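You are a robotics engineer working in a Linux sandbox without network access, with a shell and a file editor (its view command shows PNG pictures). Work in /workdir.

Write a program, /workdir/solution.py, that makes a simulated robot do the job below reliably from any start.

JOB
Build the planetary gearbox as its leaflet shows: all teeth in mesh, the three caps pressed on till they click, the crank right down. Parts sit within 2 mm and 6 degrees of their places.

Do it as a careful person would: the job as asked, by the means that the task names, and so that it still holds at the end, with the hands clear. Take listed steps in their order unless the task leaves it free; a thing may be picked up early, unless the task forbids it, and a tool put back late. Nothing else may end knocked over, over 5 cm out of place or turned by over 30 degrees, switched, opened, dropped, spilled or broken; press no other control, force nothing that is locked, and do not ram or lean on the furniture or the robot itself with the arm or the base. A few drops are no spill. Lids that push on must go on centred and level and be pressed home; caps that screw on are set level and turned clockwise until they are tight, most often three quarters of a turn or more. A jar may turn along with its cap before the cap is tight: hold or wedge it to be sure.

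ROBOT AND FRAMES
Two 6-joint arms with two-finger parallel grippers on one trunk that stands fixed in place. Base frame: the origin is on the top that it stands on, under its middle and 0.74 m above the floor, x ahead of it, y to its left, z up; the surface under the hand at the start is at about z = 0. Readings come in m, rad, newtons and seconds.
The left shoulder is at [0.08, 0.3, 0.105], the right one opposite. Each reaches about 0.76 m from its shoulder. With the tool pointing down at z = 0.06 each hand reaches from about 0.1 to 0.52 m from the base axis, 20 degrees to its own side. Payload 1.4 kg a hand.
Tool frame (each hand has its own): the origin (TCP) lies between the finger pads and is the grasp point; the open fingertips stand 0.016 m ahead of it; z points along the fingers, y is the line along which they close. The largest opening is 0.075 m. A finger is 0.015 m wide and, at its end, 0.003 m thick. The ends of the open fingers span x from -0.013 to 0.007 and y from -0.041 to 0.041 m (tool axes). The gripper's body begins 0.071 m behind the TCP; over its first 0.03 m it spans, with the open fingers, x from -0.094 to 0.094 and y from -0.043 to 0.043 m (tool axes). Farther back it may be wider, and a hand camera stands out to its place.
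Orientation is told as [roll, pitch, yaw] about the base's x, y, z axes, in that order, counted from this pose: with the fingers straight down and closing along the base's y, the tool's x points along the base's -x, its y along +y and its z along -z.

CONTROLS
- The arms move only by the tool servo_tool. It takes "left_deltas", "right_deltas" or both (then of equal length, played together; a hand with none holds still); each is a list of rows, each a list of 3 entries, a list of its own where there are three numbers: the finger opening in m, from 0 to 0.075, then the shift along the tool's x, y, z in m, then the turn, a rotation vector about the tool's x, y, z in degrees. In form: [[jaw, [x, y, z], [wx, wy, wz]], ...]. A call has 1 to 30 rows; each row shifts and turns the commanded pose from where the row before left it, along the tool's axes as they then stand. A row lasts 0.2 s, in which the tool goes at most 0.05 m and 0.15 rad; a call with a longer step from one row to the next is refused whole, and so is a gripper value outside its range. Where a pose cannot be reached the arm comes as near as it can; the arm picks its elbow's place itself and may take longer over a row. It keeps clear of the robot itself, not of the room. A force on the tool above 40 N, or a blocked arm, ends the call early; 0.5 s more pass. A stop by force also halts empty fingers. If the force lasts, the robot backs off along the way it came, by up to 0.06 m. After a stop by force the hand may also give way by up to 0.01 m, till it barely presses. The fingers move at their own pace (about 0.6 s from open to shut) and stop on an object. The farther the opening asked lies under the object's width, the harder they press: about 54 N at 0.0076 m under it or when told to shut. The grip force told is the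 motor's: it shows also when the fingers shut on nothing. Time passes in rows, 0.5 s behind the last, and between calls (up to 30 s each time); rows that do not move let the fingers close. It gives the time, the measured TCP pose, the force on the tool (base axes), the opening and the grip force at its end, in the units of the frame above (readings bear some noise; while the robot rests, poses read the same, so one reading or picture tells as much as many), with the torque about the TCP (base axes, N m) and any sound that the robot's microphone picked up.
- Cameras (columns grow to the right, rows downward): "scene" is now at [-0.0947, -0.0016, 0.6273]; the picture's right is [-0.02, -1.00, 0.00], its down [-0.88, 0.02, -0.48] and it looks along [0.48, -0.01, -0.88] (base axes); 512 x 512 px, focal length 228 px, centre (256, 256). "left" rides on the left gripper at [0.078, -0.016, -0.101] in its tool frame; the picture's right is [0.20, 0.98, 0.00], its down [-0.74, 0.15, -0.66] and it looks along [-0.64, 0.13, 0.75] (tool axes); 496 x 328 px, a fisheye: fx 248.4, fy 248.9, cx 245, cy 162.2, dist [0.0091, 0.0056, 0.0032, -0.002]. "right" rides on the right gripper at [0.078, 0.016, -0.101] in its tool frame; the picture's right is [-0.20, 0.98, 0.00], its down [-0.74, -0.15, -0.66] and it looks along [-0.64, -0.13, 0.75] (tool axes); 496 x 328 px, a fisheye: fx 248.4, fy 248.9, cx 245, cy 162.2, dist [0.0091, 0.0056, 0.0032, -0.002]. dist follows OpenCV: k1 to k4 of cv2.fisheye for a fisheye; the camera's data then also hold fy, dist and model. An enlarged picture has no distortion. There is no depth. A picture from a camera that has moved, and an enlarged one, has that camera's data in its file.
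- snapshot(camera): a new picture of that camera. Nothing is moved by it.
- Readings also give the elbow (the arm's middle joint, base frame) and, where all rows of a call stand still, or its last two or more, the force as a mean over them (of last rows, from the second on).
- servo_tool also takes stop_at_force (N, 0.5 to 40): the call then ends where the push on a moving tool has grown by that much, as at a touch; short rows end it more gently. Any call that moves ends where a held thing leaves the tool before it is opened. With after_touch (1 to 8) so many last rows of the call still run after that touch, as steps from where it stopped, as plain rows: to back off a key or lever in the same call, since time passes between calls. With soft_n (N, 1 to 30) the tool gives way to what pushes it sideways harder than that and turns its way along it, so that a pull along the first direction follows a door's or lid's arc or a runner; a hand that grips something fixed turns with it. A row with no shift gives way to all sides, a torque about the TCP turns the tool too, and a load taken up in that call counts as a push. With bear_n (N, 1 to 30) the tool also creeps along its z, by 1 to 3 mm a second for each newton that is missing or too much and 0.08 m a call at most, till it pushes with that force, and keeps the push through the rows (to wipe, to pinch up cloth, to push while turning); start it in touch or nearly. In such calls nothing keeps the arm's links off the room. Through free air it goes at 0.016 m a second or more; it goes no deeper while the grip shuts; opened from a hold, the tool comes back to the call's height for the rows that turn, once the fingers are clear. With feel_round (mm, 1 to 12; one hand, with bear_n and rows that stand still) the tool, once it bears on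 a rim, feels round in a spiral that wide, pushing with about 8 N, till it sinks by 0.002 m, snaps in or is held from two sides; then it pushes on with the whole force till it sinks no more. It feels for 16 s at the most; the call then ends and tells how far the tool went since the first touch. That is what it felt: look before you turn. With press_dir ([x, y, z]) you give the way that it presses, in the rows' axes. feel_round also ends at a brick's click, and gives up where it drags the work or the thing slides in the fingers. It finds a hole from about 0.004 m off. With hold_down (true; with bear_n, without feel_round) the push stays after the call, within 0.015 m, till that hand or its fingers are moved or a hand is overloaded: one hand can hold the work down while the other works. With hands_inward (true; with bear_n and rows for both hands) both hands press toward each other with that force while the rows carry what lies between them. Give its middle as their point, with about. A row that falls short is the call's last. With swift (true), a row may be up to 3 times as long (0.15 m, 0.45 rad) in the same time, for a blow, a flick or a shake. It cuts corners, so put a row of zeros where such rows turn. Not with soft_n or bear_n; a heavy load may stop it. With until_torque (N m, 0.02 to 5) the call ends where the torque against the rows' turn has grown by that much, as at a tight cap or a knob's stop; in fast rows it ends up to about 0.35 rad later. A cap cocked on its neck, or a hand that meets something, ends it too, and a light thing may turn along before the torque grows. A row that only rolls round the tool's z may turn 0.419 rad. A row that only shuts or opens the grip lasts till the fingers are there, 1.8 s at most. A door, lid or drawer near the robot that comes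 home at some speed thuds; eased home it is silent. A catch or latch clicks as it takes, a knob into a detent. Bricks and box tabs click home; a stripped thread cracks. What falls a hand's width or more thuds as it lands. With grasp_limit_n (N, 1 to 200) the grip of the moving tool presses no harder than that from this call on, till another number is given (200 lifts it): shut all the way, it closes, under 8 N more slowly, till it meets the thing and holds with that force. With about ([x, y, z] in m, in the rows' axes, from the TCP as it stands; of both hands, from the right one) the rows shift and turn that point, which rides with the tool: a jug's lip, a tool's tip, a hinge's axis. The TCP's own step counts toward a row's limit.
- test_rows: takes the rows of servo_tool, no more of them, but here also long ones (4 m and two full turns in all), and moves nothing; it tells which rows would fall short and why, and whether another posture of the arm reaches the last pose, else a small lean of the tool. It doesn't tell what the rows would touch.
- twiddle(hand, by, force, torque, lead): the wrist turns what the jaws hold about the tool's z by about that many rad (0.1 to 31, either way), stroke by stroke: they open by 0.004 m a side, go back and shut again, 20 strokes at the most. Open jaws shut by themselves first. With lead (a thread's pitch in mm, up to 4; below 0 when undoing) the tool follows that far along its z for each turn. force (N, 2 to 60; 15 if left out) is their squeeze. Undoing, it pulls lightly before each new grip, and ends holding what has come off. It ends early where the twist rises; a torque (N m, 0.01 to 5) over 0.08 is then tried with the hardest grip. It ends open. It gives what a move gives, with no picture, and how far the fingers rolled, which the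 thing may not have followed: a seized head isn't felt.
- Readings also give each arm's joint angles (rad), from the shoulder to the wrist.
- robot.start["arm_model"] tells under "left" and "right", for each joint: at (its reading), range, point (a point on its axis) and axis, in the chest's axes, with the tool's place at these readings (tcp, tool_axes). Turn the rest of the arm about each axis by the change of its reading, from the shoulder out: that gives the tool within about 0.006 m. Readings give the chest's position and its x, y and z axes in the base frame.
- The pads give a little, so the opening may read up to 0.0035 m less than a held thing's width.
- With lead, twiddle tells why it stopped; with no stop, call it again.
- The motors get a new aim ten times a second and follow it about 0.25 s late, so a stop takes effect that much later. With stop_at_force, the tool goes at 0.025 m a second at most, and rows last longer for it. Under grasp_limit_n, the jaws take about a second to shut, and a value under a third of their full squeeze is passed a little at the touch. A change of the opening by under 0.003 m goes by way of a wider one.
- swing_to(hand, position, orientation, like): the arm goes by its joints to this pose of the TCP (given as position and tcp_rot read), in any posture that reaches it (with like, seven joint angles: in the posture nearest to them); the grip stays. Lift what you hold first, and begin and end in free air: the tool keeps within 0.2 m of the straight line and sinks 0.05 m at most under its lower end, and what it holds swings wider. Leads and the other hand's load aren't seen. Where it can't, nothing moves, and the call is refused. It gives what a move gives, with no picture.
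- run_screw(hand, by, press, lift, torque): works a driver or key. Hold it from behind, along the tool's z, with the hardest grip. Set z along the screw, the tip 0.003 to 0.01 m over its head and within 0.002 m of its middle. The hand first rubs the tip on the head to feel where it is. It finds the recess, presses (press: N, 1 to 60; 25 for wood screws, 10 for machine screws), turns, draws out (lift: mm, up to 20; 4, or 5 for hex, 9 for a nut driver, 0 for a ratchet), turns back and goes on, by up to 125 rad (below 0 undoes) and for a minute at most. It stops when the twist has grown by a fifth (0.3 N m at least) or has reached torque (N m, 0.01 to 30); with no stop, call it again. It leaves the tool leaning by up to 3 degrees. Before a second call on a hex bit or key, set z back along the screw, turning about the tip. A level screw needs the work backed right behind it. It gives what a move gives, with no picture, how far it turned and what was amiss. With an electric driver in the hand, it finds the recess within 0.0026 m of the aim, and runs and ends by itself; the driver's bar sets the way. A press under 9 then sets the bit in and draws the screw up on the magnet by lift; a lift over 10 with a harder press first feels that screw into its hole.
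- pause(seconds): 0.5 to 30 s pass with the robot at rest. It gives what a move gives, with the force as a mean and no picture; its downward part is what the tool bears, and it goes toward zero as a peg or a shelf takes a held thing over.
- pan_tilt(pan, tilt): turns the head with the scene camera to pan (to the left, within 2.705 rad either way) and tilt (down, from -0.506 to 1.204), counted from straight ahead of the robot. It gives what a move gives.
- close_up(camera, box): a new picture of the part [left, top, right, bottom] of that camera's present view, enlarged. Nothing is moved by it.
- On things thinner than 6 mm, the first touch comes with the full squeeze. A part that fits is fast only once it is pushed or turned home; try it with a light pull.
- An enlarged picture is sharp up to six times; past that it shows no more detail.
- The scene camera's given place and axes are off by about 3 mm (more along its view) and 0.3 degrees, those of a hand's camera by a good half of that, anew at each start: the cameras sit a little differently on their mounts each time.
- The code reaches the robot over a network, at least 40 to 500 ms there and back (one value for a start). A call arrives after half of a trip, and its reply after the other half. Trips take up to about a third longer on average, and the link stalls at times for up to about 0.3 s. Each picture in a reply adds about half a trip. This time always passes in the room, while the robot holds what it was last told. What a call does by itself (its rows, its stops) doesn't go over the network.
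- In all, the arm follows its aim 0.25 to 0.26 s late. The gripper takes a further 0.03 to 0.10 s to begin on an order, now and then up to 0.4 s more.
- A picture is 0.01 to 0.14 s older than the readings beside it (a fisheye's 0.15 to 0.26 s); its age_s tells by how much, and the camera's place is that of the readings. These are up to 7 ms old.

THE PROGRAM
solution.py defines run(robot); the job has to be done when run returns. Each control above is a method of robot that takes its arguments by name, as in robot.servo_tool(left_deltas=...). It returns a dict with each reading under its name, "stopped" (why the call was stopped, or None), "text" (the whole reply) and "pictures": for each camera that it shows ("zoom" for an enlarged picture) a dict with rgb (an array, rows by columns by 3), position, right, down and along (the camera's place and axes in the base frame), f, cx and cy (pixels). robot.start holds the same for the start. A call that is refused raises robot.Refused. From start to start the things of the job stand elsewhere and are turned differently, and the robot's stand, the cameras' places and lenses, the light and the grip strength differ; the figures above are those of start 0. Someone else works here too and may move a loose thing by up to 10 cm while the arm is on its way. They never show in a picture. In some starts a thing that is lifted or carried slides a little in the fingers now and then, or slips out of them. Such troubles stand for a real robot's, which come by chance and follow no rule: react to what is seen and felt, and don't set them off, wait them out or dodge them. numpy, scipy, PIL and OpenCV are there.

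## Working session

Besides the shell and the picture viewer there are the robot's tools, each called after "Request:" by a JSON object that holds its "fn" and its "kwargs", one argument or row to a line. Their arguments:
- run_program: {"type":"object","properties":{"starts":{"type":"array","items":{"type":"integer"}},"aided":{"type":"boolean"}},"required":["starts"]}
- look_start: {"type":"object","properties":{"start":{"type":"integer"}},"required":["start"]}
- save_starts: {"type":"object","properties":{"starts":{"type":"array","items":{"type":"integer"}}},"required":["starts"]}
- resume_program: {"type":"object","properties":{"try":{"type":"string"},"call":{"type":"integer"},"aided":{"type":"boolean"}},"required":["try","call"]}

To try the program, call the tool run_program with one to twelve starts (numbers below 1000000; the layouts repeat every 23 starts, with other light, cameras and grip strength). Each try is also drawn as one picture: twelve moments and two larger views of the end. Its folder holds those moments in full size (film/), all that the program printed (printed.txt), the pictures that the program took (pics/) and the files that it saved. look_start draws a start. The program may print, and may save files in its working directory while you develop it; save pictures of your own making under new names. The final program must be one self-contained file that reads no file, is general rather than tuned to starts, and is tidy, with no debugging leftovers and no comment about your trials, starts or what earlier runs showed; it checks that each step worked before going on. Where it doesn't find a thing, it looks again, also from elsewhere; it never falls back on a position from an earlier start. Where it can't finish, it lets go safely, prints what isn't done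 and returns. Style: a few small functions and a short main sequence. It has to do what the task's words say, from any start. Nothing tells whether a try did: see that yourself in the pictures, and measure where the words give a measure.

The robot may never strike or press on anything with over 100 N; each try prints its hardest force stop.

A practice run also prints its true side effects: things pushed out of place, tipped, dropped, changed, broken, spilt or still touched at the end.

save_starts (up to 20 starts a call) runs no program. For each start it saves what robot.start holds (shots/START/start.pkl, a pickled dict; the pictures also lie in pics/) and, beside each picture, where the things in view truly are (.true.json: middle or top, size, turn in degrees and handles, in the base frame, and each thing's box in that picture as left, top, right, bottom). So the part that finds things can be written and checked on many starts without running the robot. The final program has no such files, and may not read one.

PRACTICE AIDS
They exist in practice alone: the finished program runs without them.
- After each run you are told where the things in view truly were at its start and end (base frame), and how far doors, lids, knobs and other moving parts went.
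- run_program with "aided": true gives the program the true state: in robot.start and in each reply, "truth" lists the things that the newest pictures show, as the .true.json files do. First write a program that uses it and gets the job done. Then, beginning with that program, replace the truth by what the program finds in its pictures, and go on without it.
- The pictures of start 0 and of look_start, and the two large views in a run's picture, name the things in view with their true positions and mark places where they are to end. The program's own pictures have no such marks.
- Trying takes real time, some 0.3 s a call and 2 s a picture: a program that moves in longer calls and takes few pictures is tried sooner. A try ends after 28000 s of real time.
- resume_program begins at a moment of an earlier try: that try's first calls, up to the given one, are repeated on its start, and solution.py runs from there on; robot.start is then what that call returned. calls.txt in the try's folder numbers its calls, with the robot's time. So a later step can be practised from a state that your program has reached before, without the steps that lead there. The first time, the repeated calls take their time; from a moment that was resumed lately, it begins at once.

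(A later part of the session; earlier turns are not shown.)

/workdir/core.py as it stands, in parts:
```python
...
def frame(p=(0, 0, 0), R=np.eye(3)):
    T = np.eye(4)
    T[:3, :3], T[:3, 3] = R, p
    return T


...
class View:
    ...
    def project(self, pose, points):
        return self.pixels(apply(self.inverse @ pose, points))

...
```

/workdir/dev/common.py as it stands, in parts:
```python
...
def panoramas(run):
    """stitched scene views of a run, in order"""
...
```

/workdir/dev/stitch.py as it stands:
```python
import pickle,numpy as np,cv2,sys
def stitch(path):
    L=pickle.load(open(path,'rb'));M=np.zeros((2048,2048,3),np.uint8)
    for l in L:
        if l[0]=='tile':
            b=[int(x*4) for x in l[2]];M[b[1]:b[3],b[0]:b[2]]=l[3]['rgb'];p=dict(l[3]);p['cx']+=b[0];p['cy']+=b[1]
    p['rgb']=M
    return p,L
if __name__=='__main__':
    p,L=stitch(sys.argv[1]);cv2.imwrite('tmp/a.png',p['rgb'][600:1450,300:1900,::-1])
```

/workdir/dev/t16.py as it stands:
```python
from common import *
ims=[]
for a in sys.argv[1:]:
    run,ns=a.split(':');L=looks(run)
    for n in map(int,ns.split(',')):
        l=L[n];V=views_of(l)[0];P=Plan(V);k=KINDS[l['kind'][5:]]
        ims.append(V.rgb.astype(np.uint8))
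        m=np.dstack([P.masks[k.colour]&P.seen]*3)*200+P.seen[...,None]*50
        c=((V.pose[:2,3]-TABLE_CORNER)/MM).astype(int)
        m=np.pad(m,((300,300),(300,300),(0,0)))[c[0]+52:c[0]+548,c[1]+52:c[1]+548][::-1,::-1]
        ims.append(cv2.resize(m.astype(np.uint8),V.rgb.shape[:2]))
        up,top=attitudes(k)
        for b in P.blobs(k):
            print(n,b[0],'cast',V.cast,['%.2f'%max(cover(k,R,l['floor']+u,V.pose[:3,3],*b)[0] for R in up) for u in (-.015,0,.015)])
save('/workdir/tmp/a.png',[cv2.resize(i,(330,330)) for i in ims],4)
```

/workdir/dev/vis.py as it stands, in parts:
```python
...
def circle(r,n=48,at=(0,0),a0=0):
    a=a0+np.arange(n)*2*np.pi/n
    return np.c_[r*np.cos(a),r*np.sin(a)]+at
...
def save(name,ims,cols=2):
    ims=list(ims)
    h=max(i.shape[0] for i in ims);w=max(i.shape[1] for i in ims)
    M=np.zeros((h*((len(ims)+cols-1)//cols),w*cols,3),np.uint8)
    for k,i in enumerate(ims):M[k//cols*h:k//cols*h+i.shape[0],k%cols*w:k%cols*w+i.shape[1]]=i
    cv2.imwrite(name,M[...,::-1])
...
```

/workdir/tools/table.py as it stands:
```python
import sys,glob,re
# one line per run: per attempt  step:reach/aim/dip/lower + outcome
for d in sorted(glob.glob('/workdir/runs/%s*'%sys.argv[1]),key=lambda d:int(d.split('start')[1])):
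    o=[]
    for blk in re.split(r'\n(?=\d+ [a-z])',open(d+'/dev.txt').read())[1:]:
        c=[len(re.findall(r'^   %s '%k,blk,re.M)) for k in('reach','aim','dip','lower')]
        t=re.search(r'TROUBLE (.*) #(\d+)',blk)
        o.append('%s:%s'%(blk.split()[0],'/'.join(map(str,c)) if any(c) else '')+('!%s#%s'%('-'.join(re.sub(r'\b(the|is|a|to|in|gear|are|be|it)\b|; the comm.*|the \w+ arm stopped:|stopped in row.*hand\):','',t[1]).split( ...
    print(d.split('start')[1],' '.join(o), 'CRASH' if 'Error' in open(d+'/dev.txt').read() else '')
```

Request:
{"fn": "run_program", "kwargs": {
  "starts": [46,47,48,49,50,51,53,54,55,56,57,11],
  "aided": true
}}

```text
start 46: the program ran to its end; ended at 815 s after 495 calls; force stops 0; side effects: none; picture: runs/024_start46/film.png
truly, at the start (base frame, m): gearbox base middle [0.24, -0.063, 0.023], turned -105.0 degrees; red-sealed bearing middle [0.294, -0.247, 0.022], turned -79.0 degrees; ring gear middle [0.422, 0.123, 0.007], turned -81.0 degrees; planet gear middle [0.205, 0.071, 0.007], turned -161.0 degrees; planet gear middle [0.224, 0.162, 0.007], turned -74.0 degrees; planet gear middle [0.097, 0.141, 0.007], turned 34.0 degrees; sun gear middle [0.237, -0.236, 0.025], turned -102.0 degrees; three-armed carrier middle [0.43, -0.252, 0.022], turned -71.0 degrees; crank middle [0.431, -0.133, 0.017], turned 154.0 degrees; post cap middle [0.357, -0.024, 0.007], turned -100.0 degrees; post cap middle [0.472, 0.022, 0.007], turned 52.0 degrees; post cap middle [0.41, -0.001, 0.007], turned -124.0 degrees; thumb nut middle [0.33, 0.325, 0.015], turned -90.0 degrees; gearbox parts board middle [0.377, -0.265, 0.012], turned -79.0 degrees; thumb nut middle [0.33, 0.385, 0.015], turned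 -90.0 degrees; reject tray middle [0.22, 0.335, 0.013], turned -90.0 degrees
truly, at the end (base frame, m): gearbox base middle [0.24, -0.064, 0.023], turned -105.0 degrees; ring gear middle [0.24, -0.064, 0.024], turned -126.0 degrees; planet gear middle [0.273, -0.073, 0.024], turned 129.0 degrees; planet gear middle [0.232, -0.031, 0.024], turned -38.0 degrees; planet gear middle [0.217, -0.088, 0.024], turned 9.0 degrees; sun gear middle [0.24, -0.064, 0.037], turned -76.0 degrees; three-armed carrier middle [0.43, -0.252, 0.022], turned -71.0 degrees; crank middle [0.431, -0.133, 0.017], turned 154.0 degrees; post cap middle [0.472, 0.022, 0.007], turned 52.0 degrees; post cap middle [0.41, -0.001, 0.007], turned -124.0 degrees; burnt hotend middle [0.232, 0.652, 0.024], turned -90.0 degrees; cooling fan middle [0.345, 0.585, 0.005], turned -90.0 degrees; black-sealed bearing middle [0.005, -0.553, 0.022], turned -90.0 degrees; slatted cowl middle [0.36, 0.485, 0.01], turned -90.0 degrees; hotend clamp middle [0.34, 0.67, 0.007], turned -90.0 degrees; hotend rest middle [0.225, 0.68, 0.012], turned -90.0 degrees
Fitting the planet gear: the planet gear is not where it was.
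Fitting the carrier: the carrier is gone.
Fitting the carrier: the carrier is gone.
Fitting the carrier: the carrier is gone.
Fitting the carrier: the carrier is gone.
Fitting the carrier: the carrier is gone.
Fitting the carrier: the carrier is gone.
Not fitted: carrier, cap, cap, cap, crank

start 47: the program ran to its end; ended at 925 s after 476 calls; force stops 0; side effects: none; picture: runs/024_start47/film.png
truly, at the start (base frame, m): gearbox base middle [0.163, 0.026, 0.023], turned -141.0 degrees; red-sealed bearing middle [0.241, -0.19, 0.022], turned -70.0 degrees; ring gear middle [0.389, 0.295, 0.007], turned 170.0 degrees; planet gear middle [0.306, 0.146, 0.007], turned -101.0 degrees; planet gear middle [0.135, 0.204, 0.007], turned -135.0 degrees; planet gear middle [0.25, 0.326, 0.007], turned 32.0 degrees; sun gear middle [0.153, -0.187, 0.027], turned 149.0 degrees; three-armed carrier middle [0.377, -0.176, 0.022], turned -62.0 degrees; crank middle [0.313, 0.032, 0.017], turned -44.0 degrees; post cap middle [0.442, 0.165, 0.007], turned -170.0 degrees; post cap middle [0.457, -0.016, 0.007], turned 87.0 degrees; post cap middle [0.413, -0.043, 0.007], turned -125.0 degrees; gearbox parts board middle [0.326, -0.196, 0.012], turned -70.0 degrees; thumb nut middle [0.33, 0.425, 0.015], turned -90.0 degrees; thumb nut middle [0.33, 0.485, 0.015], turned -90.0 degrees; reject tray middle [0.22, 0.435, 0.013], turned -90.0 degrees
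truly, at the end (base frame, m): gearbox base middle [0.163, 0.026, 0.023], turned -141.0 degrees; red-sealed bearing middle [0.163, 0.026, 0.013], turned -18.0 degrees; ring gear middle [0.163, 0.026, 0.024], turned 62.0 degrees; planet gear middle [0.184, 0.0, 0.024], turned -94.0 degrees; planet gear middle [0.175, 0.057, 0.024], turned -115.0 degrees; planet gear middle [0.13, 0.02, 0.024], turned -94.0 degrees; sun gear middle [0.147, -0.271, 0.014], turned -157.0 degrees; three-armed carrier middle [0.377, -0.176, 0.022], turned -62.0 degrees; crank middle [0.313, 0.032, 0.017], turned -44.0 degrees; post cap middle [0.442, 0.165, 0.007], turned -170.0 degrees; post cap middle [0.457, -0.016, 0.007], turned 87.0 degrees; slatted cowl middle [0.36, 0.585, 0.01], turned -90.0 degrees; thumb nut middle [0.33, 0.485, 0.015], turned -90.0 degrees; cooling fan middle [0.345, 0.685, 0.005], turned -90.0 degrees; black-sealed bearing middle [0.005, -0.517, 0.022], turned -90.0 degrees; reject tray middle [0.22, 0.435, 0.013], turned -90.0 degrees
Fitting the planet gear: the left arm stopped: stopped in row 12 (left hand): the held thing left the tool; the commanded pose is now the measured one.
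Fitting the sun gear: the right arm stopped: out of reach.
Fitting the sun gear: the right arm stopped: out of reach.
Fitting the sun gear: the right arm stopped: out of reach.
Fitting the sun gear: the right arm stopped: out of reach.
Fitting the sun gear: the right arm stopped: out of reach.
Fitting the sun gear: the right arm stopped: out of reach.
Not fitted: sun gear, carrier, cap, cap, cap, crank

start 48: the program ran to its end; ended at 800 s after 679 calls; force stops 0; side effects: none; picture: runs/024_start48/film.png
truly, at the start (base frame, m): gearbox base middle [0.26, -0.273, 0.023], turned -59.0 degrees; red-sealed bearing middle [0.227, -0.426, 0.022], turned -90.0 degrees; ring gear middle [0.384, -0.021, 0.007], turned -67.0 degrees; planet gear middle [0.185, -0.133, 0.007], turned -76.0 degrees; planet gear middle [0.238, -0.028, 0.007], turned -71.0 degrees; planet gear middle [0.127, -0.003, 0.007], turned 4.0 degrees; sun gear middle [0.282, -0.568, 0.027], turned 57.0 degrees; three-armed carrier middle [0.36, -0.458, 0.022], turned -82.0 degrees; crank middle [0.397, -0.303, 0.017], turned 95.0 degrees; post cap middle [0.443, -0.197, 0.007], turned 124.0 degrees; post cap middle [0.405, -0.211, 0.007], turned 63.0 degrees; post cap middle [0.357, -0.141, 0.007], turned 148.0 degrees; slatted cowl middle [0.36, 0.285, 0.01], turned -90.0 degrees; cooling fan middle [0.345, 0.385, 0.005], turned -90.0 degrees; printhead leaflet middle [0.559, 0.31, 0.133], turned -90.0 degrees; thumb nut middle [0.33, 0.185, 0.015], turned -90.0 degrees
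truly, at the end (base frame, m): gearbox base middle [0.262, -0.27, 0.023], turned -59.0 degrees; ring gear middle [0.262, -0.27, 0.024], turned -96.0 degrees; planet gear middle [0.291, -0.252, 0.024], turned -111.0 degrees; planet gear middle [0.233, -0.254, 0.024], turned -133.0 degrees; planet gear middle [0.263, -0.304, 0.024], turned -61.0 degrees; sun gear middle [0.262, -0.269, 0.037], turned 89.0 degrees; three-armed carrier middle [0.273, -0.263, 0.034], turned -59.0 degrees; crank middle [0.243, -0.258, 0.067], turned 150.0 degrees; post cap middle [0.263, -0.304, 0.043], turned 55.0 degrees; post cap middle [0.291, -0.253, 0.043], turned 82.0 degrees; new hotend middle [0.232, 0.508, 0.024], turned -90.0 degrees; hotend rest middle [0.225, 0.48, 0.012], turned -90.0 degrees; burnt hotend middle [0.232, 0.452, 0.024], turned -90.0 degrees; hotend clamp middle [0.34, 0.47, 0.007], turned -90.0 degrees; cooling fan middle [0.345, 0.385, 0.005], turned -90.0 degrees; black-sealed bearing middle [0.005, -0.753, 0.022], turned -90.0 degrees
Fitting the crank: the right arm stopped: stopped in row 7 (right hand): the held thing left the tool; the commanded pose is now the measured one.
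The gearbox is built.

start 49: the program ran to its end; ended at 864 s after 715 calls; force stops 0; side effects: none; picture: runs/024_start49/film.png
truly, at the start (base frame, m): gearbox base middle [0.29, -0.26, 0.023], turned -90.0 degrees; ring gear middle [0.396, -0.059, 0.007], turned -80.0 degrees; planet gear middle [0.176, -0.144, 0.007], turned -31.0 degrees; planet gear middle [0.273, -0.074, 0.007], turned -45.0 degrees; planet gear middle [0.125, -0.068, 0.007], turned -149.0 degrees; sun gear middle [0.184, -0.553, 0.014], turned -35.0 degrees; three-armed carrier middle [0.292, -0.428, 0.022], turned -87.0 degrees; crank middle [0.436, -0.368, 0.017], turned -74.0 degrees; post cap middle [0.466, -0.288, 0.007], turned 3.0 degrees; post cap middle [0.427, -0.202, 0.007], turned -18.0 degrees; post cap middle [0.421, -0.289, 0.007], turned -94.0 degrees; slatted cowl middle [0.36, 0.285, 0.01], turned -90.0 degrees; cooling fan middle [0.345, 0.385, 0.005], turned -90.0 degrees; printhead leaflet middle [0.559, 0.31, 0.133], turned -90.0 degrees; thumb nut middle [0.33, 0.185, 0.015], turned -90.0 degrees; thumb nut middle [0.33, 0.125, 0.015], turned -90.0 degrees
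truly, at the end (base frame, m): gearbox base middle [0.297, -0.255, 0.023], turned -91.0 degrees; ring gear middle [0.296, -0.254, 0.024], turned -87.0 degrees; planet gear middle [0.331, -0.255, 0.024], turned -2.0 degrees; planet gear middle [0.28, -0.226, 0.024], turned -74.0 degrees; planet gear middle [0.279, -0.284, 0.024], turned 139.0 degrees; sun gear middle [0.297, -0.255, 0.037], turned -179.0 degrees; three-armed carrier middle [0.31, -0.255, 0.034], turned -91.0 degrees; crank middle [0.32, -0.256, 0.067], turned 0.0 degrees; post cap middle [0.279, -0.284, 0.043], turned 76.0 degrees; post cap middle [0.28, -0.226, 0.043], turned -61.0 degrees; new hotend middle [0.232, 0.508, 0.024], turned -90.0 degrees; hotend rest middle [0.225, 0.48, 0.012], turned -90.0 degrees; burnt hotend middle [0.232, 0.452, 0.024], turned -90.0 degrees; hotend clamp middle [0.34, 0.47, 0.007], turned -90.0 degrees; cooling fan middle [0.345, 0.385, 0.005], turned -90.0 degrees; black-sealed bearing middle [0.005, -0.753, 0.022], turned -90.0 degrees
The gearbox is built.

start 50: the program ran to its end; ended at 788 s after 735 calls; force stops 0; side effects: none; picture: runs/024_start50/film.png
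truly, at the start (base frame, m): gearbox base middle [0.264, -0.268, 0.023], turned -87.0 degrees; red-sealed bearing middle [0.235, -0.455, 0.022], turned -82.0 degrees; ring gear middle [0.34, -0.034, 0.007], turned 91.0 degrees; planet gear middle [0.129, -0.208, 0.007], turned 77.0 degrees; planet gear middle [0.234, -0.092, 0.007], turned 108.0 degrees; planet gear middle [0.177, 0.014, 0.007], turned -173.0 degrees; sun gear middle [0.297, -0.606, 0.014], turned 10.0 degrees; three-armed carrier middle [0.371, -0.469, 0.022], turned -74.0 degrees; crank middle [0.431, -0.364, 0.017], turned -10.0 degrees; post cap middle [0.439, -0.297, 0.007], turned -28.0 degrees; post cap middle [0.449, -0.193, 0.007], turned -112.0 degrees; post cap middle [0.424, -0.129, 0.007], turned 159.0 degrees; slatted cowl middle [0.36, 0.285, 0.01], turned -90.0 degrees; cooling fan middle [0.345, 0.385, 0.005], turned -90.0 degrees; printhead leaflet middle [0.559, 0.31, 0.133], turned -90.0 degrees; thumb nut middle [0.33, 0.185, 0.015], turned -90.0 degrees
truly, at the end (base frame, m): gearbox base middle [0.269, -0.265, 0.023], turned -89.0 degrees; red-sealed bearing middle [0.269, -0.266, 0.013], turned -67.0 degrees; ring gear middle [0.269, -0.265, 0.024], turned 72.0 degrees; planet gear middle [0.303, -0.264, 0.024], turned 80.0 degrees; planet gear middle [0.251, -0.236, 0.024], turned 103.0 degrees; planet gear middle [0.253, -0.295, 0.024], turned 175.0 degrees; sun gear middle [0.27, -0.266, 0.037], turned 115.0 degrees; three-armed carrier middle [0.282, -0.265, 0.034], turned -89.0 degrees; crank middle [0.293, -0.265, 0.067], turned 0.0 degrees; post cap middle [0.251, -0.236, 0.043], turned -174.0 degrees; post cap middle [0.253, -0.295, 0.043], turned 133.0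 degrees; new hotend middle [0.232, 0.508, 0.024], turned -90.0 degrees; hotend rest middle [0.225, 0.48, 0.012], turned -90.0 degrees; burnt hotend middle [0.232, 0.452, 0.024], turned -90.0 degrees; hotend clamp middle [0.34, 0.47, 0.007], turned -90.0 degrees; cooling fan middle [0.345, 0.385, 0.005], turned -90.0 degrees
The gearbox is built.

start 51: the program ran to its end; ended at 803 s after 706 calls; force stops 0; side effects: none; picture: runs/024_start51/film.png
truly, at the start (base frame, m): gearbox base middle [0.189, 0.026, 0.023], turned -51.0 degrees; red-sealed bearing middle [0.241, -0.147, 0.022], turned -91.0 degrees; ring gear middle [0.373, 0.242, 0.007], turned -75.0 degrees; planet gear middle [0.18, 0.174, 0.007], turned -80.0 degrees; planet gear middle [0.255, 0.192, 0.007], turned -80.0 degrees; planet gear middle [0.201, 0.284, 0.007], turned 105.0 degrees; sun gear middle [0.133, -0.161, 0.027], turned -15.0 degrees; three-armed carrier middle [0.373, -0.181, 0.022], turned -83.0 degrees; crank middle [0.345, 0.069, 0.017], turned -119.0 degrees; post cap middle [0.358, 0.139, 0.007], turned -144.0 degrees; post cap middle [0.41, 0.086, 0.007], turned 108.0 degrees; post cap middle [0.382, -0.061, 0.007], turned -110.0 degrees; thumb nut middle [0.33, 0.425, 0.015], turned -90.0 degrees; gearbox parts board middle [0.318, -0.182, 0.012], turned -91.0 degrees; thumb nut middle [0.33, 0.485, 0.015], turned -90.0 degrees; reject tray middle [0.22, 0.435, 0.013], turned -90.0 degrees
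truly, at the end (base frame, m): gearbox base middle [0.187, 0.019, 0.023], turned -49.0 degrees; red-sealed bearing middle [0.187, 0.02, 0.013], turned -95.0 degrees; ring gear middle [0.187, 0.019, 0.024], turned 177.0 degrees; planet gear middle [0.213, 0.041, 0.024], turned -107.0 degrees; planet gear middle [0.156, 0.03, 0.024], turned -105.0 degrees; planet gear middle [0.194, -0.014, 0.024], turned 13.0 degrees; sun gear middle [0.188, 0.019, 0.037], turned -16.0 degrees; three-armed carrier middle [0.197, 0.028, 0.034], turned -49.0 degrees; crank middle [0.192, -0.004, 0.067], turned -79.0 degrees; post cap middle [0.213, 0.042, 0.043], turned -174.0 degrees; post cap middle [0.194, -0.014, 0.043], turned 71.0 degrees; post cap middle [0.156, 0.03, 0.043], turned -86.0 degrees; thumb nut middle [0.33, 0.485, 0.015], turned -90.0 degrees; slatted cowl middle [0.36, 0.585, 0.01], turned -90.0 degrees; reject tray middle [0.22, 0.435, 0.013], turned -90.0 degrees; thumb nut middle [0.33, 0.425, 0.015], turned -90.0 degrees
Fitting the cap: the cap is not where it was.
The gearbox is built.

start 53: the program ran to its end; ended at 466 s after 353 calls; force stops 0; side effects: none; picture: runs/024_start53/film.png
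truly, at the start (base frame, m): gearbox base middle [0.266, -0.242, 0.023], turned -89.0 degrees; red-sealed bearing middle [0.191, -0.428, 0.022], turned -84.0 degrees; ring gear middle [0.385, -0.048, 0.007], turned 18.0 degrees; planet gear middle [0.152, -0.084, 0.007], turned -161.0 degrees; planet gear middle [0.127, -0.163, 0.007], turned -149.0 degrees; planet gear middle [0.257, -0.047, 0.007], turned -51.0 degrees; sun gear middle [0.257, -0.57, 0.027], turned 35.0 degrees; three-armed carrier middle [0.326, -0.448, 0.022], turned -76.0 degrees; crank middle [0.424, -0.315, 0.017], turned -43.0 degrees; post cap middle [0.445, -0.157, 0.007], turned -106.0 degrees; post cap middle [0.387, -0.236, 0.007], turned 132.0 degrees; post cap middle [0.439, -0.225, 0.007], turned 146.0 degrees; slatted cowl middle [0.36, 0.285, 0.01], turned -90.0 degrees; cooling fan middle [0.345, 0.385, 0.005], turned -90.0 degrees; printhead leaflet middle [0.559, 0.31, 0.133], turned -90.0 degrees; thumb nut middle [0.33, 0.185, 0.015], turned -90.0 degrees
truly, at the end (base frame, m): gearbox base middle [0.266, -0.242, 0.023], turned -89.0 degrees; ring gear middle [0.266, -0.242, 0.024], turned 9.0 degrees; planet gear middle [0.299, -0.241, 0.024], turned 142.0 degrees; planet gear middle [0.107, -0.235, 0.007], turned -158.0 degrees; planet gear middle [0.248, -0.214, 0.024], turned -74.0 degrees; sun gear middle [0.257, -0.57, 0.027], turned 35.0 degrees; three-armed carrier middle [0.326, -0.448, 0.022], turned -76.0 degrees; crank middle [0.424, -0.315, 0.017], turned -43.0 degrees; new hotend middle [0.232, 0.508, 0.024], turned -90.0 degrees; hotend rest middle [0.225, 0.48, 0.012], turned -90.0 degrees; burnt hotend middle [0.232, 0.452, 0.024], turned -90.0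 degrees; hotend clamp middle [0.34, 0.47, 0.007], turned -90.0 degrees; cooling fan middle [0.345, 0.385, 0.005], turned -90.0 degrees; black-sealed bearing middle [0.005, -0.753, 0.022], turned -90.0 degrees; black-sealed bearing middle [0.06, -0.753, 0.022], turned -90.0 degrees; slatted cowl middle [0.36, 0.285, 0.01], turned -90.0 degrees
Fitting the planet gear: the planet gear is not where it was.
Fitting the planet gear: no way to take the planet gear.
Fitting the planet gear: no way to take the planet gear.
Fitting the planet gear: no way to take the planet gear.
Fitting the planet gear: no way to take the planet gear.
Fitting the planet gear: no way to take the planet gear.
Fitting the planet gear: no way to take the planet gear.
Fitting the planet gear: no way to take the planet gear.
Fitting the planet gear: no way to take the planet gear.
Fitting the planet gear: no way to take the planet gear.
Fitting the planet gear: no way to take the planet gear.
Not fitted: planet gear, sun gear, carrier, cap, cap, cap, crank

start 54: the program ran to its end; ended at 1006 s after 744 calls; force stops 1, the hardest at 40 N; side effects: none; picture: runs/024_start54/film.png
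truly, at the start (base frame, m): gearbox base middle [0.293, -0.231, 0.023], turned 0.0 degrees; red-sealed bearing middle [0.155, -0.449, 0.022], turned -94.0 degrees; ring gear middle [0.398, -0.06, 0.007], turned 28.0 degrees; planet gear middle [0.147, -0.167, 0.007], turned 97.0 degrees; planet gear middle [0.232, -0.098, 0.007], turned 106.0 degrees; planet gear middle [0.147, -0.036, 0.007], turned 63.0 degrees; sun gear middle [0.346, -0.356, 0.027], turned 153.0 degrees; three-armed carrier middle [0.286, -0.489, 0.022], turned -86.0 degrees; crank middle [0.445, -0.37, 0.017], turned -174.0 degrees; post cap middle [0.476, -0.314, 0.007], turned -28.0 degrees; post cap middle [0.451, -0.228, 0.007], turned -69.0 degrees; post cap middle [0.413, -0.295, 0.007], turned 41.0 degrees; slatted cowl middle [0.36, 0.285, 0.01], turned -90.0 degrees; cooling fan middle [0.345, 0.385, 0.005], turned -90.0 degrees; printhead leaflet middle [0.559, 0.31, 0.133], turned -90.0 degrees; thumb nut middle [0.33, 0.185, 0.015], turned -90.0 degrees
truly, at the end (base frame, m): gearbox base middle [0.311, -0.225, 0.023], turned 1.0 degrees; ring gear middle [0.312, -0.225, 0.024], turned 58.0 degrees; planet gear middle [0.283, -0.242, 0.024], turned 97.0 degrees; planet gear middle [0.311, -0.191, 0.024], turned 119.0 degrees; planet gear middle [0.341, -0.241, 0.024], turned 46.0 degrees; sun gear middle [0.311, -0.225, 0.037], turned 146.0 degrees; three-armed carrier middle [0.311, -0.211, 0.034], turned 1.0 degrees; crank middle [0.29, -0.236, 0.067], turned -150.0 degrees; post cap middle [0.341, -0.241, 0.043], turned 60.0 degrees; post cap middle [0.311, -0.191, 0.043], turned 46.0 degrees; new hotend middle [0.232, 0.508, 0.024], turned -90.0 degrees; hotend rest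 middle [0.225, 0.48, 0.012], turned -90.0 degrees; burnt hotend middle [0.232, 0.452, 0.024], turned -90.0 degrees; hotend clamp middle [0.34, 0.47, 0.007], turned -90.0 degrees; cooling fan middle [0.345, 0.385, 0.005], turned -90.0 degrees; black-sealed bearing middle [0.005, -0.753, 0.022], turned -90.0 degrees
Fitting the carrier: the carrier is not where it was.
Fitting the carrier: the carrier is not where it was.
Fitting the carrier: the right arm stopped: stopped in row 18 (right hand): the force on the tool passed its limit at 40 N (the readings are from after the stop); the commanded pose is now the measured one.
The gearbox is built.

start 55: the program ran to its end; ended at 1148 s after 886 calls; force stops 0; side effects: none; picture: runs/024_start55/film.png
truly, at the start (base frame, m): gearbox base middle [0.146, -0.124, 0.023], turned -78.0 degrees; red-sealed bearing middle [0.166, -0.265, 0.022], turned -97.0 degrees; ring gear middle [0.33, 0.091, 0.007], turned -106.0 degrees; planet gear middle [0.19, 0.052, 0.007], turned -108.0 degrees; planet gear middle [0.21, 0.131, 0.007], turned -161.0 degrees; planet gear middle [0.022, 0.099, 0.007], turned 67.0 degrees; sun gear middle [0.24, -0.425, 0.027], turned -116.0 degrees; three-armed carrier middle [0.294, -0.312, 0.022], turned -89.0 degrees; crank middle [0.319, -0.176, 0.017], turned 177.0 degrees; post cap middle [0.262, -0.133, 0.007], turned -103.0 degrees; post cap middle [0.208, -0.013, 0.007], turned -103.0 degrees; post cap middle [0.375, -0.028, 0.007], turned -112.0 degrees; thumb nut middle [0.28, 0.275, 0.015], turned -90.0 degrees; thumb nut middle [0.28, 0.335, 0.015], turned -90.0 degrees; gearbox parts board middle [0.24, -0.308, 0.012], turned -97.0 degrees;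 slatted cowl middle [0.31, 0.435, 0.01], turned -90.0 degrees
truly, at the end (base frame, m): gearbox base middle [0.148, -0.125, 0.023], turned -79.0 degrees; ring gear middle [0.148, -0.125, 0.024], turned -123.0 degrees; planet gear middle [0.181, -0.118, 0.024], turned -55.0 degrees; planet gear middle [0.125, -0.099, 0.024], turned 137.0 degrees; planet gear middle [0.137, -0.157, 0.024], turned 65.0 degrees; sun gear middle [0.148, -0.126, 0.037], turned -54.0 degrees; three-armed carrier middle [0.161, -0.122, 0.034], turned -79.0 degrees; crank middle [0.14, -0.148, 0.067], turned -110.0 degrees; post cap middle [0.181, -0.118, 0.043], turned -62.0 degrees; post cap middle [0.126, -0.1, 0.043], turned -132.0 degrees; post cap middle [0.137, -0.157, 0.043], turned -147.0 degrees; hotend clamp middle [0.29, 0.62, 0.007], turned -90.0 degrees; cooling fan middle [0.295, 0.535, 0.005], turned -90.0 degrees; black-sealed bearing middle [-0.045, -0.603, 0.022], turned -90.0 degrees; black-sealed bearing middle [-0.045, -0.667, 0.022], turned -90.0 degrees; slatted cowl middle [0.31, 0.435, 0.01], turned -90.0 degrees
Fitting the crank: the crank does not go in.
The gearbox is built.

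start 56: the program ran to its end; ended at 721 s after 414 calls; force stops 0; side effects: none; picture: runs/024_start56/film.png
truly, at the start (base frame, m): gearbox base middle [0.232, 0.044, 0.023], turned -34.0 degrees; red-sealed bearing middle [0.224, -0.18, 0.022], turned -86.0 degrees; ring gear middle [0.357, 0.237, 0.007], turned -85.0 degrees; planet gear middle [0.166, 0.195, 0.007], turned 168.0 degrees; planet gear middle [0.23, 0.287, 0.007], turned -85.0 degrees; planet gear middle [0.365, 0.34, 0.007], turned 89.0 degrees; sun gear middle [0.256, -0.356, 0.014], turned 30.0 degrees; three-armed carrier middle [0.359, -0.204, 0.022], turned -78.0 degrees; crank middle [0.411, -0.055, 0.017], turned 38.0 degrees; post cap middle [0.464, 0.027, 0.007], turned 124.0 degrees; post cap middle [0.367, 0.023, 0.007], turned 151.0 degrees; post cap middle [0.39, 0.104, 0.007], turned -112.0 degrees; gearbox parts board middle [0.304, -0.209, 0.012], turned -86.0 degrees; thumb nut middle [0.33, 0.425, 0.015], turned -90.0 degrees; thumb nut middle [0.33, 0.485, 0.015], turned -90.0 degrees; reject tray middle [0.22, 0.435, 0.013], turned -90.0 degrees
truly, at the end (base frame, m): gearbox base middle [0.232, 0.044, 0.023], turned -34.0 degrees; red-sealed bearing middle [0.232, 0.044, 0.013], turned -79.0 degrees; ring gear middle [0.232, 0.045, 0.024], turned 159.0 degrees; planet gear middle [0.096, 0.201, 0.007], turned 164.0 degrees; planet gear middle [0.251, 0.072, 0.024], turned -158.0 degrees; planet gear middle [0.199, 0.046, 0.024], turned -19.0 degrees; sun gear middle [0.256, -0.356, 0.014], turned 30.0 degrees; three-armed carrier middle [0.359, -0.204, 0.022], turned -78.0 degrees; crank middle [0.411, -0.055, 0.017], turned 38.0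 degrees; post cap middle [0.464, 0.027, 0.007], turned 124.0 degrees; post cap middle [0.367, 0.023, 0.007], turned 151.0 degrees; post cap middle [0.39, 0.104, 0.007], turned -112.0 degrees; slatted cowl middle [0.36, 0.585, 0.01], turned -90.0 degrees; thumb nut middle [0.33, 0.485, 0.015], turned -90.0 degrees; cooling fan middle [0.345, 0.685, 0.005], turned -90.0 degrees; black-sealed bearing middle [0.005, -0.517, 0.022], turned -90.0 degrees
Fitting the planet gear: the planet gear is not where it was.
Fitting the planet gear: no way to take the planet gear.
Fitting the planet gear: no way to take the planet gear.
Fitting the planet gear: no way to take the planet gear.
Fitting the planet gear: no way to take the planet gear.
Fitting the planet gear: no way to take the planet gear.
Fitting the planet gear: no way to take the planet gear.
Fitting the planet gear: no way to take the planet gear.
Fitting the planet gear: no way to take the planet gear.
Fitting the planet gear: no way to take the planet gear.
Fitting the planet gear: no way to take the planet gear.
Not fitted: planet gear, sun gear, carrier, cap, cap, cap, crank

start 57: the program ran to its end; ended at 669 s after 639 calls; force stops 0; side effects: none; picture: runs/024_start57/film.png
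truly, at the start (base frame, m): gearbox base middle [0.264, -0.193, 0.023], turned -99.0 degrees; red-sealed bearing middle [0.227, -0.326, 0.022], turned -90.0 degrees; ring gear middle [0.409, 0.042, 0.007], turned -166.0 degrees; planet gear middle [0.105, -0.155, 0.007], turned -75.0 degrees; planet gear middle [0.174, -0.029, 0.007], turned 127.0 degrees; planet gear middle [0.271, 0.077, 0.007], turned 17.0 degrees; sun gear middle [0.348, -0.455, 0.027], turned 61.0 degrees; three-armed carrier middle [0.36, -0.358, 0.022], turned -82.0 degrees; crank middle [0.408, -0.233, 0.017], turned -48.0 degrees; post cap middle [0.374, -0.141, 0.007], turned 72.0 degrees; post cap middle [0.479, -0.101, 0.007], turned 77.0 degrees; post cap middle [0.434, -0.165, 0.007], turned 28.0 degrees; thumb nut middle [0.33, 0.285, 0.015], turned -90.0 degrees; thumb nut middle [0.33, 0.225, 0.015], turned -90.0 degrees; slatted cowl middle [0.36, 0.385, 0.01], turned -90.0 degrees; gearbox parts board middle [0.305, -0.36, 0.012], turned -90.0 degrees
truly, at the end (base frame, m): gearbox base middle [0.27, -0.191, 0.023], turned -100.0 degrees; red-sealed bearing middle [0.27, -0.191, 0.013], turned -72.0 degrees; ring gear middle [0.27, -0.191, 0.024], turned -116.0 degrees; planet gear middle [0.304, -0.197, 0.024], turned -66.0 degrees; planet gear middle [0.259, -0.159, 0.024], turned 151.0 degrees; planet gear middle [0.248, -0.216, 0.024], turned 10.0 degrees; sun gear middle [0.271, -0.191, 0.037], turned 56.0 degrees; three-armed carrier middle [0.283, -0.193, 0.034], turned -100.0 degrees; crank middle [0.294, -0.194, 0.067], turned -8.0 degrees; post cap middle [0.248, -0.216, 0.043], turned -26.0 degrees; post cap middle [0.259, -0.159, 0.043], turned 61.0 degrees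; burnt hotend middle [0.232, 0.552, 0.024], turned -90.0 degrees; hotend rest middle [0.225, 0.58, 0.012], turned -90.0 degrees; hotend clamp middle [0.34, 0.57, 0.007], turned -90.0 degrees; cooling fan middle [0.345, 0.485, 0.005], turned -90.0 degrees; black-sealed bearing middle [0.005, -0.653, 0.022], turned -90.0 degrees
The gearbox is built.

start 11: the program ran to its end; ended at 765 s after 681 calls; force stops 0; side effects: none; picture: runs/024_start11/film.png
truly, at the start (base frame, m): gearbox base middle [0.264, -0.193, 0.023], turned -99.0 degrees; red-sealed bearing middle [0.227, -0.326, 0.022], turned -90.0 degrees; ring gear middle [0.409, 0.042, 0.007], turned -166.0 degrees; planet gear middle [0.105, -0.155, 0.007], turned -75.0 degrees; planet gear middle [0.174, -0.029, 0.007], turned 127.0 degrees; planet gear middle [0.271, 0.077, 0.007], turned 17.0 degrees; sun gear middle [0.348, -0.455, 0.027], turned 61.0 degrees; three-armed carrier middle [0.36, -0.358, 0.022], turned -82.0 degrees; crank middle [0.408, -0.233, 0.017], turned -48.0 degrees; post cap middle [0.374, -0.141, 0.007], turned 72.0 degrees; post cap middle [0.479, -0.101, 0.007], turned 77.0 degrees; post cap middle [0.434, -0.165, 0.007], turned 28.0 degrees; thumb nut middle [0.33, 0.285, 0.015], turned -90.0 degrees; thumb nut middle [0.33, 0.225, 0.015], turned -90.0 degrees; slatted cowl middle [0.36, 0.385, 0.01], turned -90.0 degrees; gearbox parts board middle [0.305, -0.36, 0.012], turned -90.0 degrees
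truly, at the end (base frame, m): gearbox base middle [0.267, -0.196, 0.023], turned -100.0 degrees; ring gear middle [0.267, -0.196, 0.024], turned -171.0 degrees; planet gear middle [0.3, -0.202, 0.024], turned -103.0 degrees; planet gear middle [0.255, -0.164, 0.024], turned 138.0 degrees; planet gear middle [0.246, -0.222, 0.024], turned 18.0 degrees; sun gear middle [0.267, -0.196, 0.037], turned 47.0 degrees; three-armed carrier middle [0.28, -0.198, 0.034], turned -100.0 degrees; crank middle [0.29, -0.2, 0.067], turned -11.0 degrees; post cap middle [0.246, -0.222, 0.043], turned -36.0 degrees; post cap middle [0.255, -0.164, 0.043], turned 34.0 degrees; burnt hotend middle [0.232, 0.552, 0.024], turned -90.0 degrees; hotend rest middle [0.225, 0.58, 0.012], turned -90.0 degrees; hotend clamp middle [0.34, 0.57, 0.007], turned -90.0 degrees; cooling fan middle [0.345, 0.485, 0.005], turned -90.0 degrees; black-sealed bearing middle [0.005, -0.653, 0.022], turned -90.0 degrees; slatted cowl middle [0.36, 0.385, 0.01], turned -90.0 degrees
The gearbox is built.
```

```bash
cd /workdir && python tools/table.py 024 | cut -c1-330; python dev/t16.py 024_start46:$(grep 'find.*carrier' runs/024_start46/dev.txt | head -4 | sed 's/.*#\([0-9]*\).*/\1/' | paste -sd,) | head; grep -A3 '^6 carrier' runs/024_start46/dev.txt | head -8 | cut -c1-200
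```

```text
11 0:2/4/1/0 1:4/3/1/1 2:2/6/2/1 3:2/7/5/1 4:2/5/3/1 5:3/3/1/1 6:2/5/2/1 7:2/5/1/1 8:4/3/1/1 9:3/3/1/1 10:2/2/1/1 
46 0:3/3/1/0 1:2/4/1/1 2:!planet-not-where-was#39 2:2/5/2/1 3:2/5/3/0 4:2/9/6/0 5:3/3/1/1 6:!carrier-gone#140 6:!carrier-gone#142 6:!carrier-gone#144 6:!carrier-gone#146 6:!carrier-gone#148 6:!carrier-gone#150 
47 0:3/7/1/0 1:3/3/1/1 2:2/6/3/1 3:6/5/2/1 4:2/0/0/0!left-arm-stopped:-held-t#100 4:2/5/2/1 5:!right-arm-stopped:-out-o#122 5:!right-arm-stopped:-out-o#122 5:!right-arm-stopped:-out-o#122 5:!right-arm-stopped:-out-o#122 5:!right-arm-stopped:-out-o#122 5:!right-arm-stopped:-out-o#122 
48 0:3/3/1/0 1:2/3/1/1 2:2/5/2/1 3:3/6/2/1 4:2/5/2/1 5:3/3/1/1 6:3/5/2/1 7:2/3/1/1 8:3/3/1/1 9:5/4/1/1 10:2/0/0/0!right-arm-stopped:-held-#209 10:3/3/1/2 
49 0:3/3/1/1 1:3/3/1/1 2:2/6/2/1 3:3/5/2/1 4:3/6/2/1 5:2/0/0/0 5:4/0/0/0 5:2/4/1/1 6:2/5/2/1 7:4/2/1/1 8:2/3/1/1 9:3/3/1/1 10:4/2/1/1 
50 0:4/3/1/0 1:4/4/1/1 2:2/5/2/1 3:2/5/2/1 4:2/5/2/1 5:2/0/0/0 5:3/0/0/0 5:2/3/1/1 6:5/5/2/2 7:2/3/1/1 8:3/7/1/1 9:2/3/1/1 10:2/2/1/1 
51 0:2/7/1/0 1:4/3/1/1 2:3/5/3/1 3:3/6/2/1 4:3/5/2/1 5:2/3/1/1 6:3/5/2/1 7:3/2/1/1 8:2/3/1/1 9:!cap-not-where-was#195 9:5/3/1/1 10:2/2/1/3 
53 0:3/3/1/0 1:3/3/1/1 2:!planet-not-where-was#38 2:!no-way-take-planet#38 2:!no-way-take-planet#38 2:2/5/2/1 3:!no-way-take-planet#60 3:!no-way-take-planet#60 3:2/6/2/1 4:!no-way-take-planet#84 4:!no-way-take-planet#84 4:!no-way-take-planet#84 4:!no-way-take-planet#84 4:!no-way-take-planet#84 4:!no-way-take-planet#84 
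54 0:2/3/2/0 1:3/2/1/3 2:2/5/2/1 3:2/5/2/1 4:2/6/2/1 5:2/3/1/1 6:2/0/0/0!carrier-not-where-was#130 6:!carrier-not-where-was#131 6:!right-arm-stopped:-force#132 6: 6:2/5/2/1 7:3/4/1/1 8:5/4/1/1 9:2/4/1/1 10:3/3/1/3 
55 0:3/3/1/1 1:3/3/1/0 2:2/6/3/0 3:2/4/4/0 4:4/7/2/1 5:2/3/1/1 6:2/5/2/1 7:3/3/1/1 8:2/4/1/1 9:3/4/1/1 10:3/16/14/0!crank-does-not-go#280 10:0/3/1/1 10:3/0/0/3 
56 0:3/2/1/0 1:3/2/1/1 2:!planet-not-where-was#34 2:!no-way-take-planet#34 2:!no-way-take-planet#34 2:2/7/2/1 3:!no-way-take-planet#60 3:!no-way-take-planet#60 3:3/9/5/1 4:!no-way-take-planet#97 4:!no-way-take-planet#97 4:!no-way-take-planet#97 4:!no-way-take-planet#97 4:!no-way-take-planet#97 4:!no-way-take-planet#97 
57 0:3/5/1/0 1:2/3/1/1 2:2/5/2/1 3:2/5/2/1 4:2/8/2/1 5:2/4/1/1 6:2/5/2/1 7:2/3/1/1 8:2/3/1/1 9:3/3/1/1 10:2/3/1/1 
139 [ 0.54 -0.27] cast [-0.02 -0.01] ['0.56', '0.54', '0.54']
140 [ 0.54 -0.27] cast [-0.02 -0.01] ['0.55', '0.54', '0.54']
141 [ 0.54 -0.27] cast [-0.02 -0.01] ['0.55', '0.54', '0.53']
142 [ 0.54 -0.27] cast [-0.02 -0.01] ['0.55', '0.54', '0.53']
6 carrier call 408 t594 cpu51
   find #139 carrier []
   find #140 carrier []
TROUBLE the carrier is gone #140 call 413 spot<go_to
--
6 carrier call 424 t616 cpu60
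   find #141 carrier []
   find #142 carrier []
```

View /workdir/tmp/a.png

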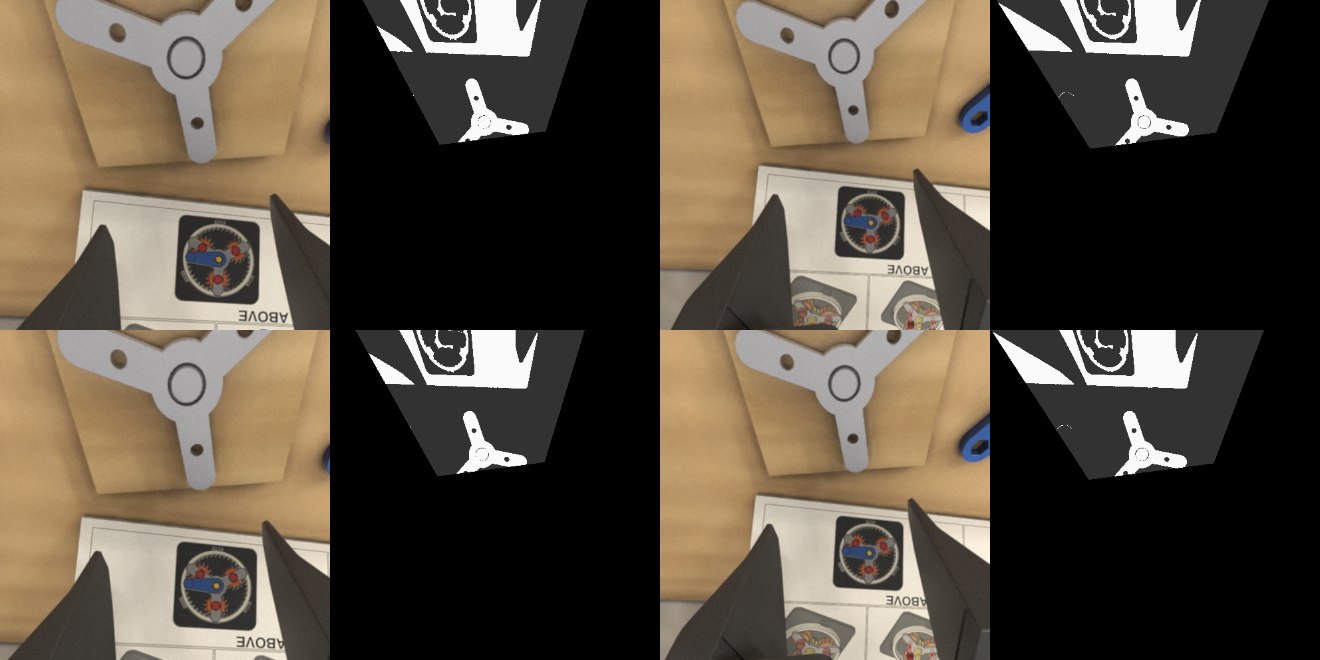

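```bash
cd /workdir && cat > dev/t18.py <<'E'
from common import *
ims=[]
for a in sys.argv[1:]:
    run,x,y,*k=a.split(':');V=panoramas(run)[int(k[0]) if k else -1]
    u,v=V.project(frame(),np.array([float(x),float(y),0])).astype(int)
    im=np.pad(V.rgb.astype(np.uint8),((250,250),(250,250),(0,0)))
    for gx in np.arange(-.05,.55,.05):
        for gy in np.arange(-.6,.6,.05):
            cv2.circle(im,tuple(int(c)+250 for c in V.project(frame(),np.array([gx,gy,0]))),2,(0,255,0),-1)
    ims.append(im[v:v+500,u:u+500])
save('/workdir/tmp/a.png',ims,3)
E
python dev/t18.py 024_start47:0.14:-0.27 024_start53:0.107:-0.235 024_start56:0.096:0.2; awk '/^5 sun/{f=1} f' runs/024_start47/dev.txt | head -12 | cut -c1-260; grep -n survey runs/024_start47/dev.txt | head -3 | cut -c1-250
```

```text
5 sun gear call 391 t644 cpu47
TROUBLE the right arm stopped: out of reach #122 call 396 play<follow<sweep<travel<approach<go_to
  survey call 409 ['base 160 22 t0', 'sun  147 -282 t109', 'carr 365 -184 t0', 'cap 413 -44 t0', 'cap 467 -17 t0', 'cap 440 165 t0', 'cran 312 29 t0']
5 sun gear call 409 t688 cpu59
TROUBLE the right arm stopped: out of reach #122 call 411 play<follow<sweep<travel<approach<go_to
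  survey call 423 ['base 160 22 t0', 'sun  147 -282 t109', 'carr 365 -184 t0', 'cap 413 -44 t0', 'cap 440 165 t0', 'cap 467 -17 t0', 'cran 312 29 t0']
5 sun gear call 423 t733 cpu72
TROUBLE the right arm stopped: out of reach #122 call 425 play<follow<sweep<travel<approach<go_to
  survey call 438 ['base 160 22 t0', 'sun  148 -283 t108', 'carr 365 -184 t0', 'cap 413 -44 t0', 'cap 440 165 t0', 'cap 467 -17 t0', 'cran 312 29 t0']
5 sun gear call 438 t781 cpu81
TROUBLE the right arm stopped: out of reach #122 call 441 play<follow<sweep<travel<approach<go_to
  survey call 454 ['base 160 22 t0', 'sun  147 -282 t109', 'carr 365 -184 t0', 'cap 413 -44 t0', 'cap 440 165 t0', 'cap 467 -17 t0', 'cran 312 29 t0']
1:  survey call 14 ['base 160 23 t0', 'bear 249 -198 t0', 'ring 383 294 t0', 'plan 131 201 t0', 'plan 302 144 t0', 'plan 243 323 t0', 'sun  152 -190 t0', 'carr 364 -183 t0', 'cap 410 -44 t0', 'cap 437 164 t0', 'cap 454 -16 t0', 'cran 311 29 t0']
71:  survey call 334 ['base 160 22 t0', 'plan 291 312 t0', 'sun  147 -282 t109', 'carr 365 -184 t0', 'cap 413 -44 t0', 'cap 440 165 t0', 'cap 467 -17 t0', 'cran 312 29 t0']
88:  survey call 409 ['base 160 22 t0', 'sun  147 -282 t109', 'carr 365 -184 t0', 'cap 413 -44 t0', 'cap 467 -17 t0', 'cap 440 165 t0', 'cran 312 29 t0']
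```

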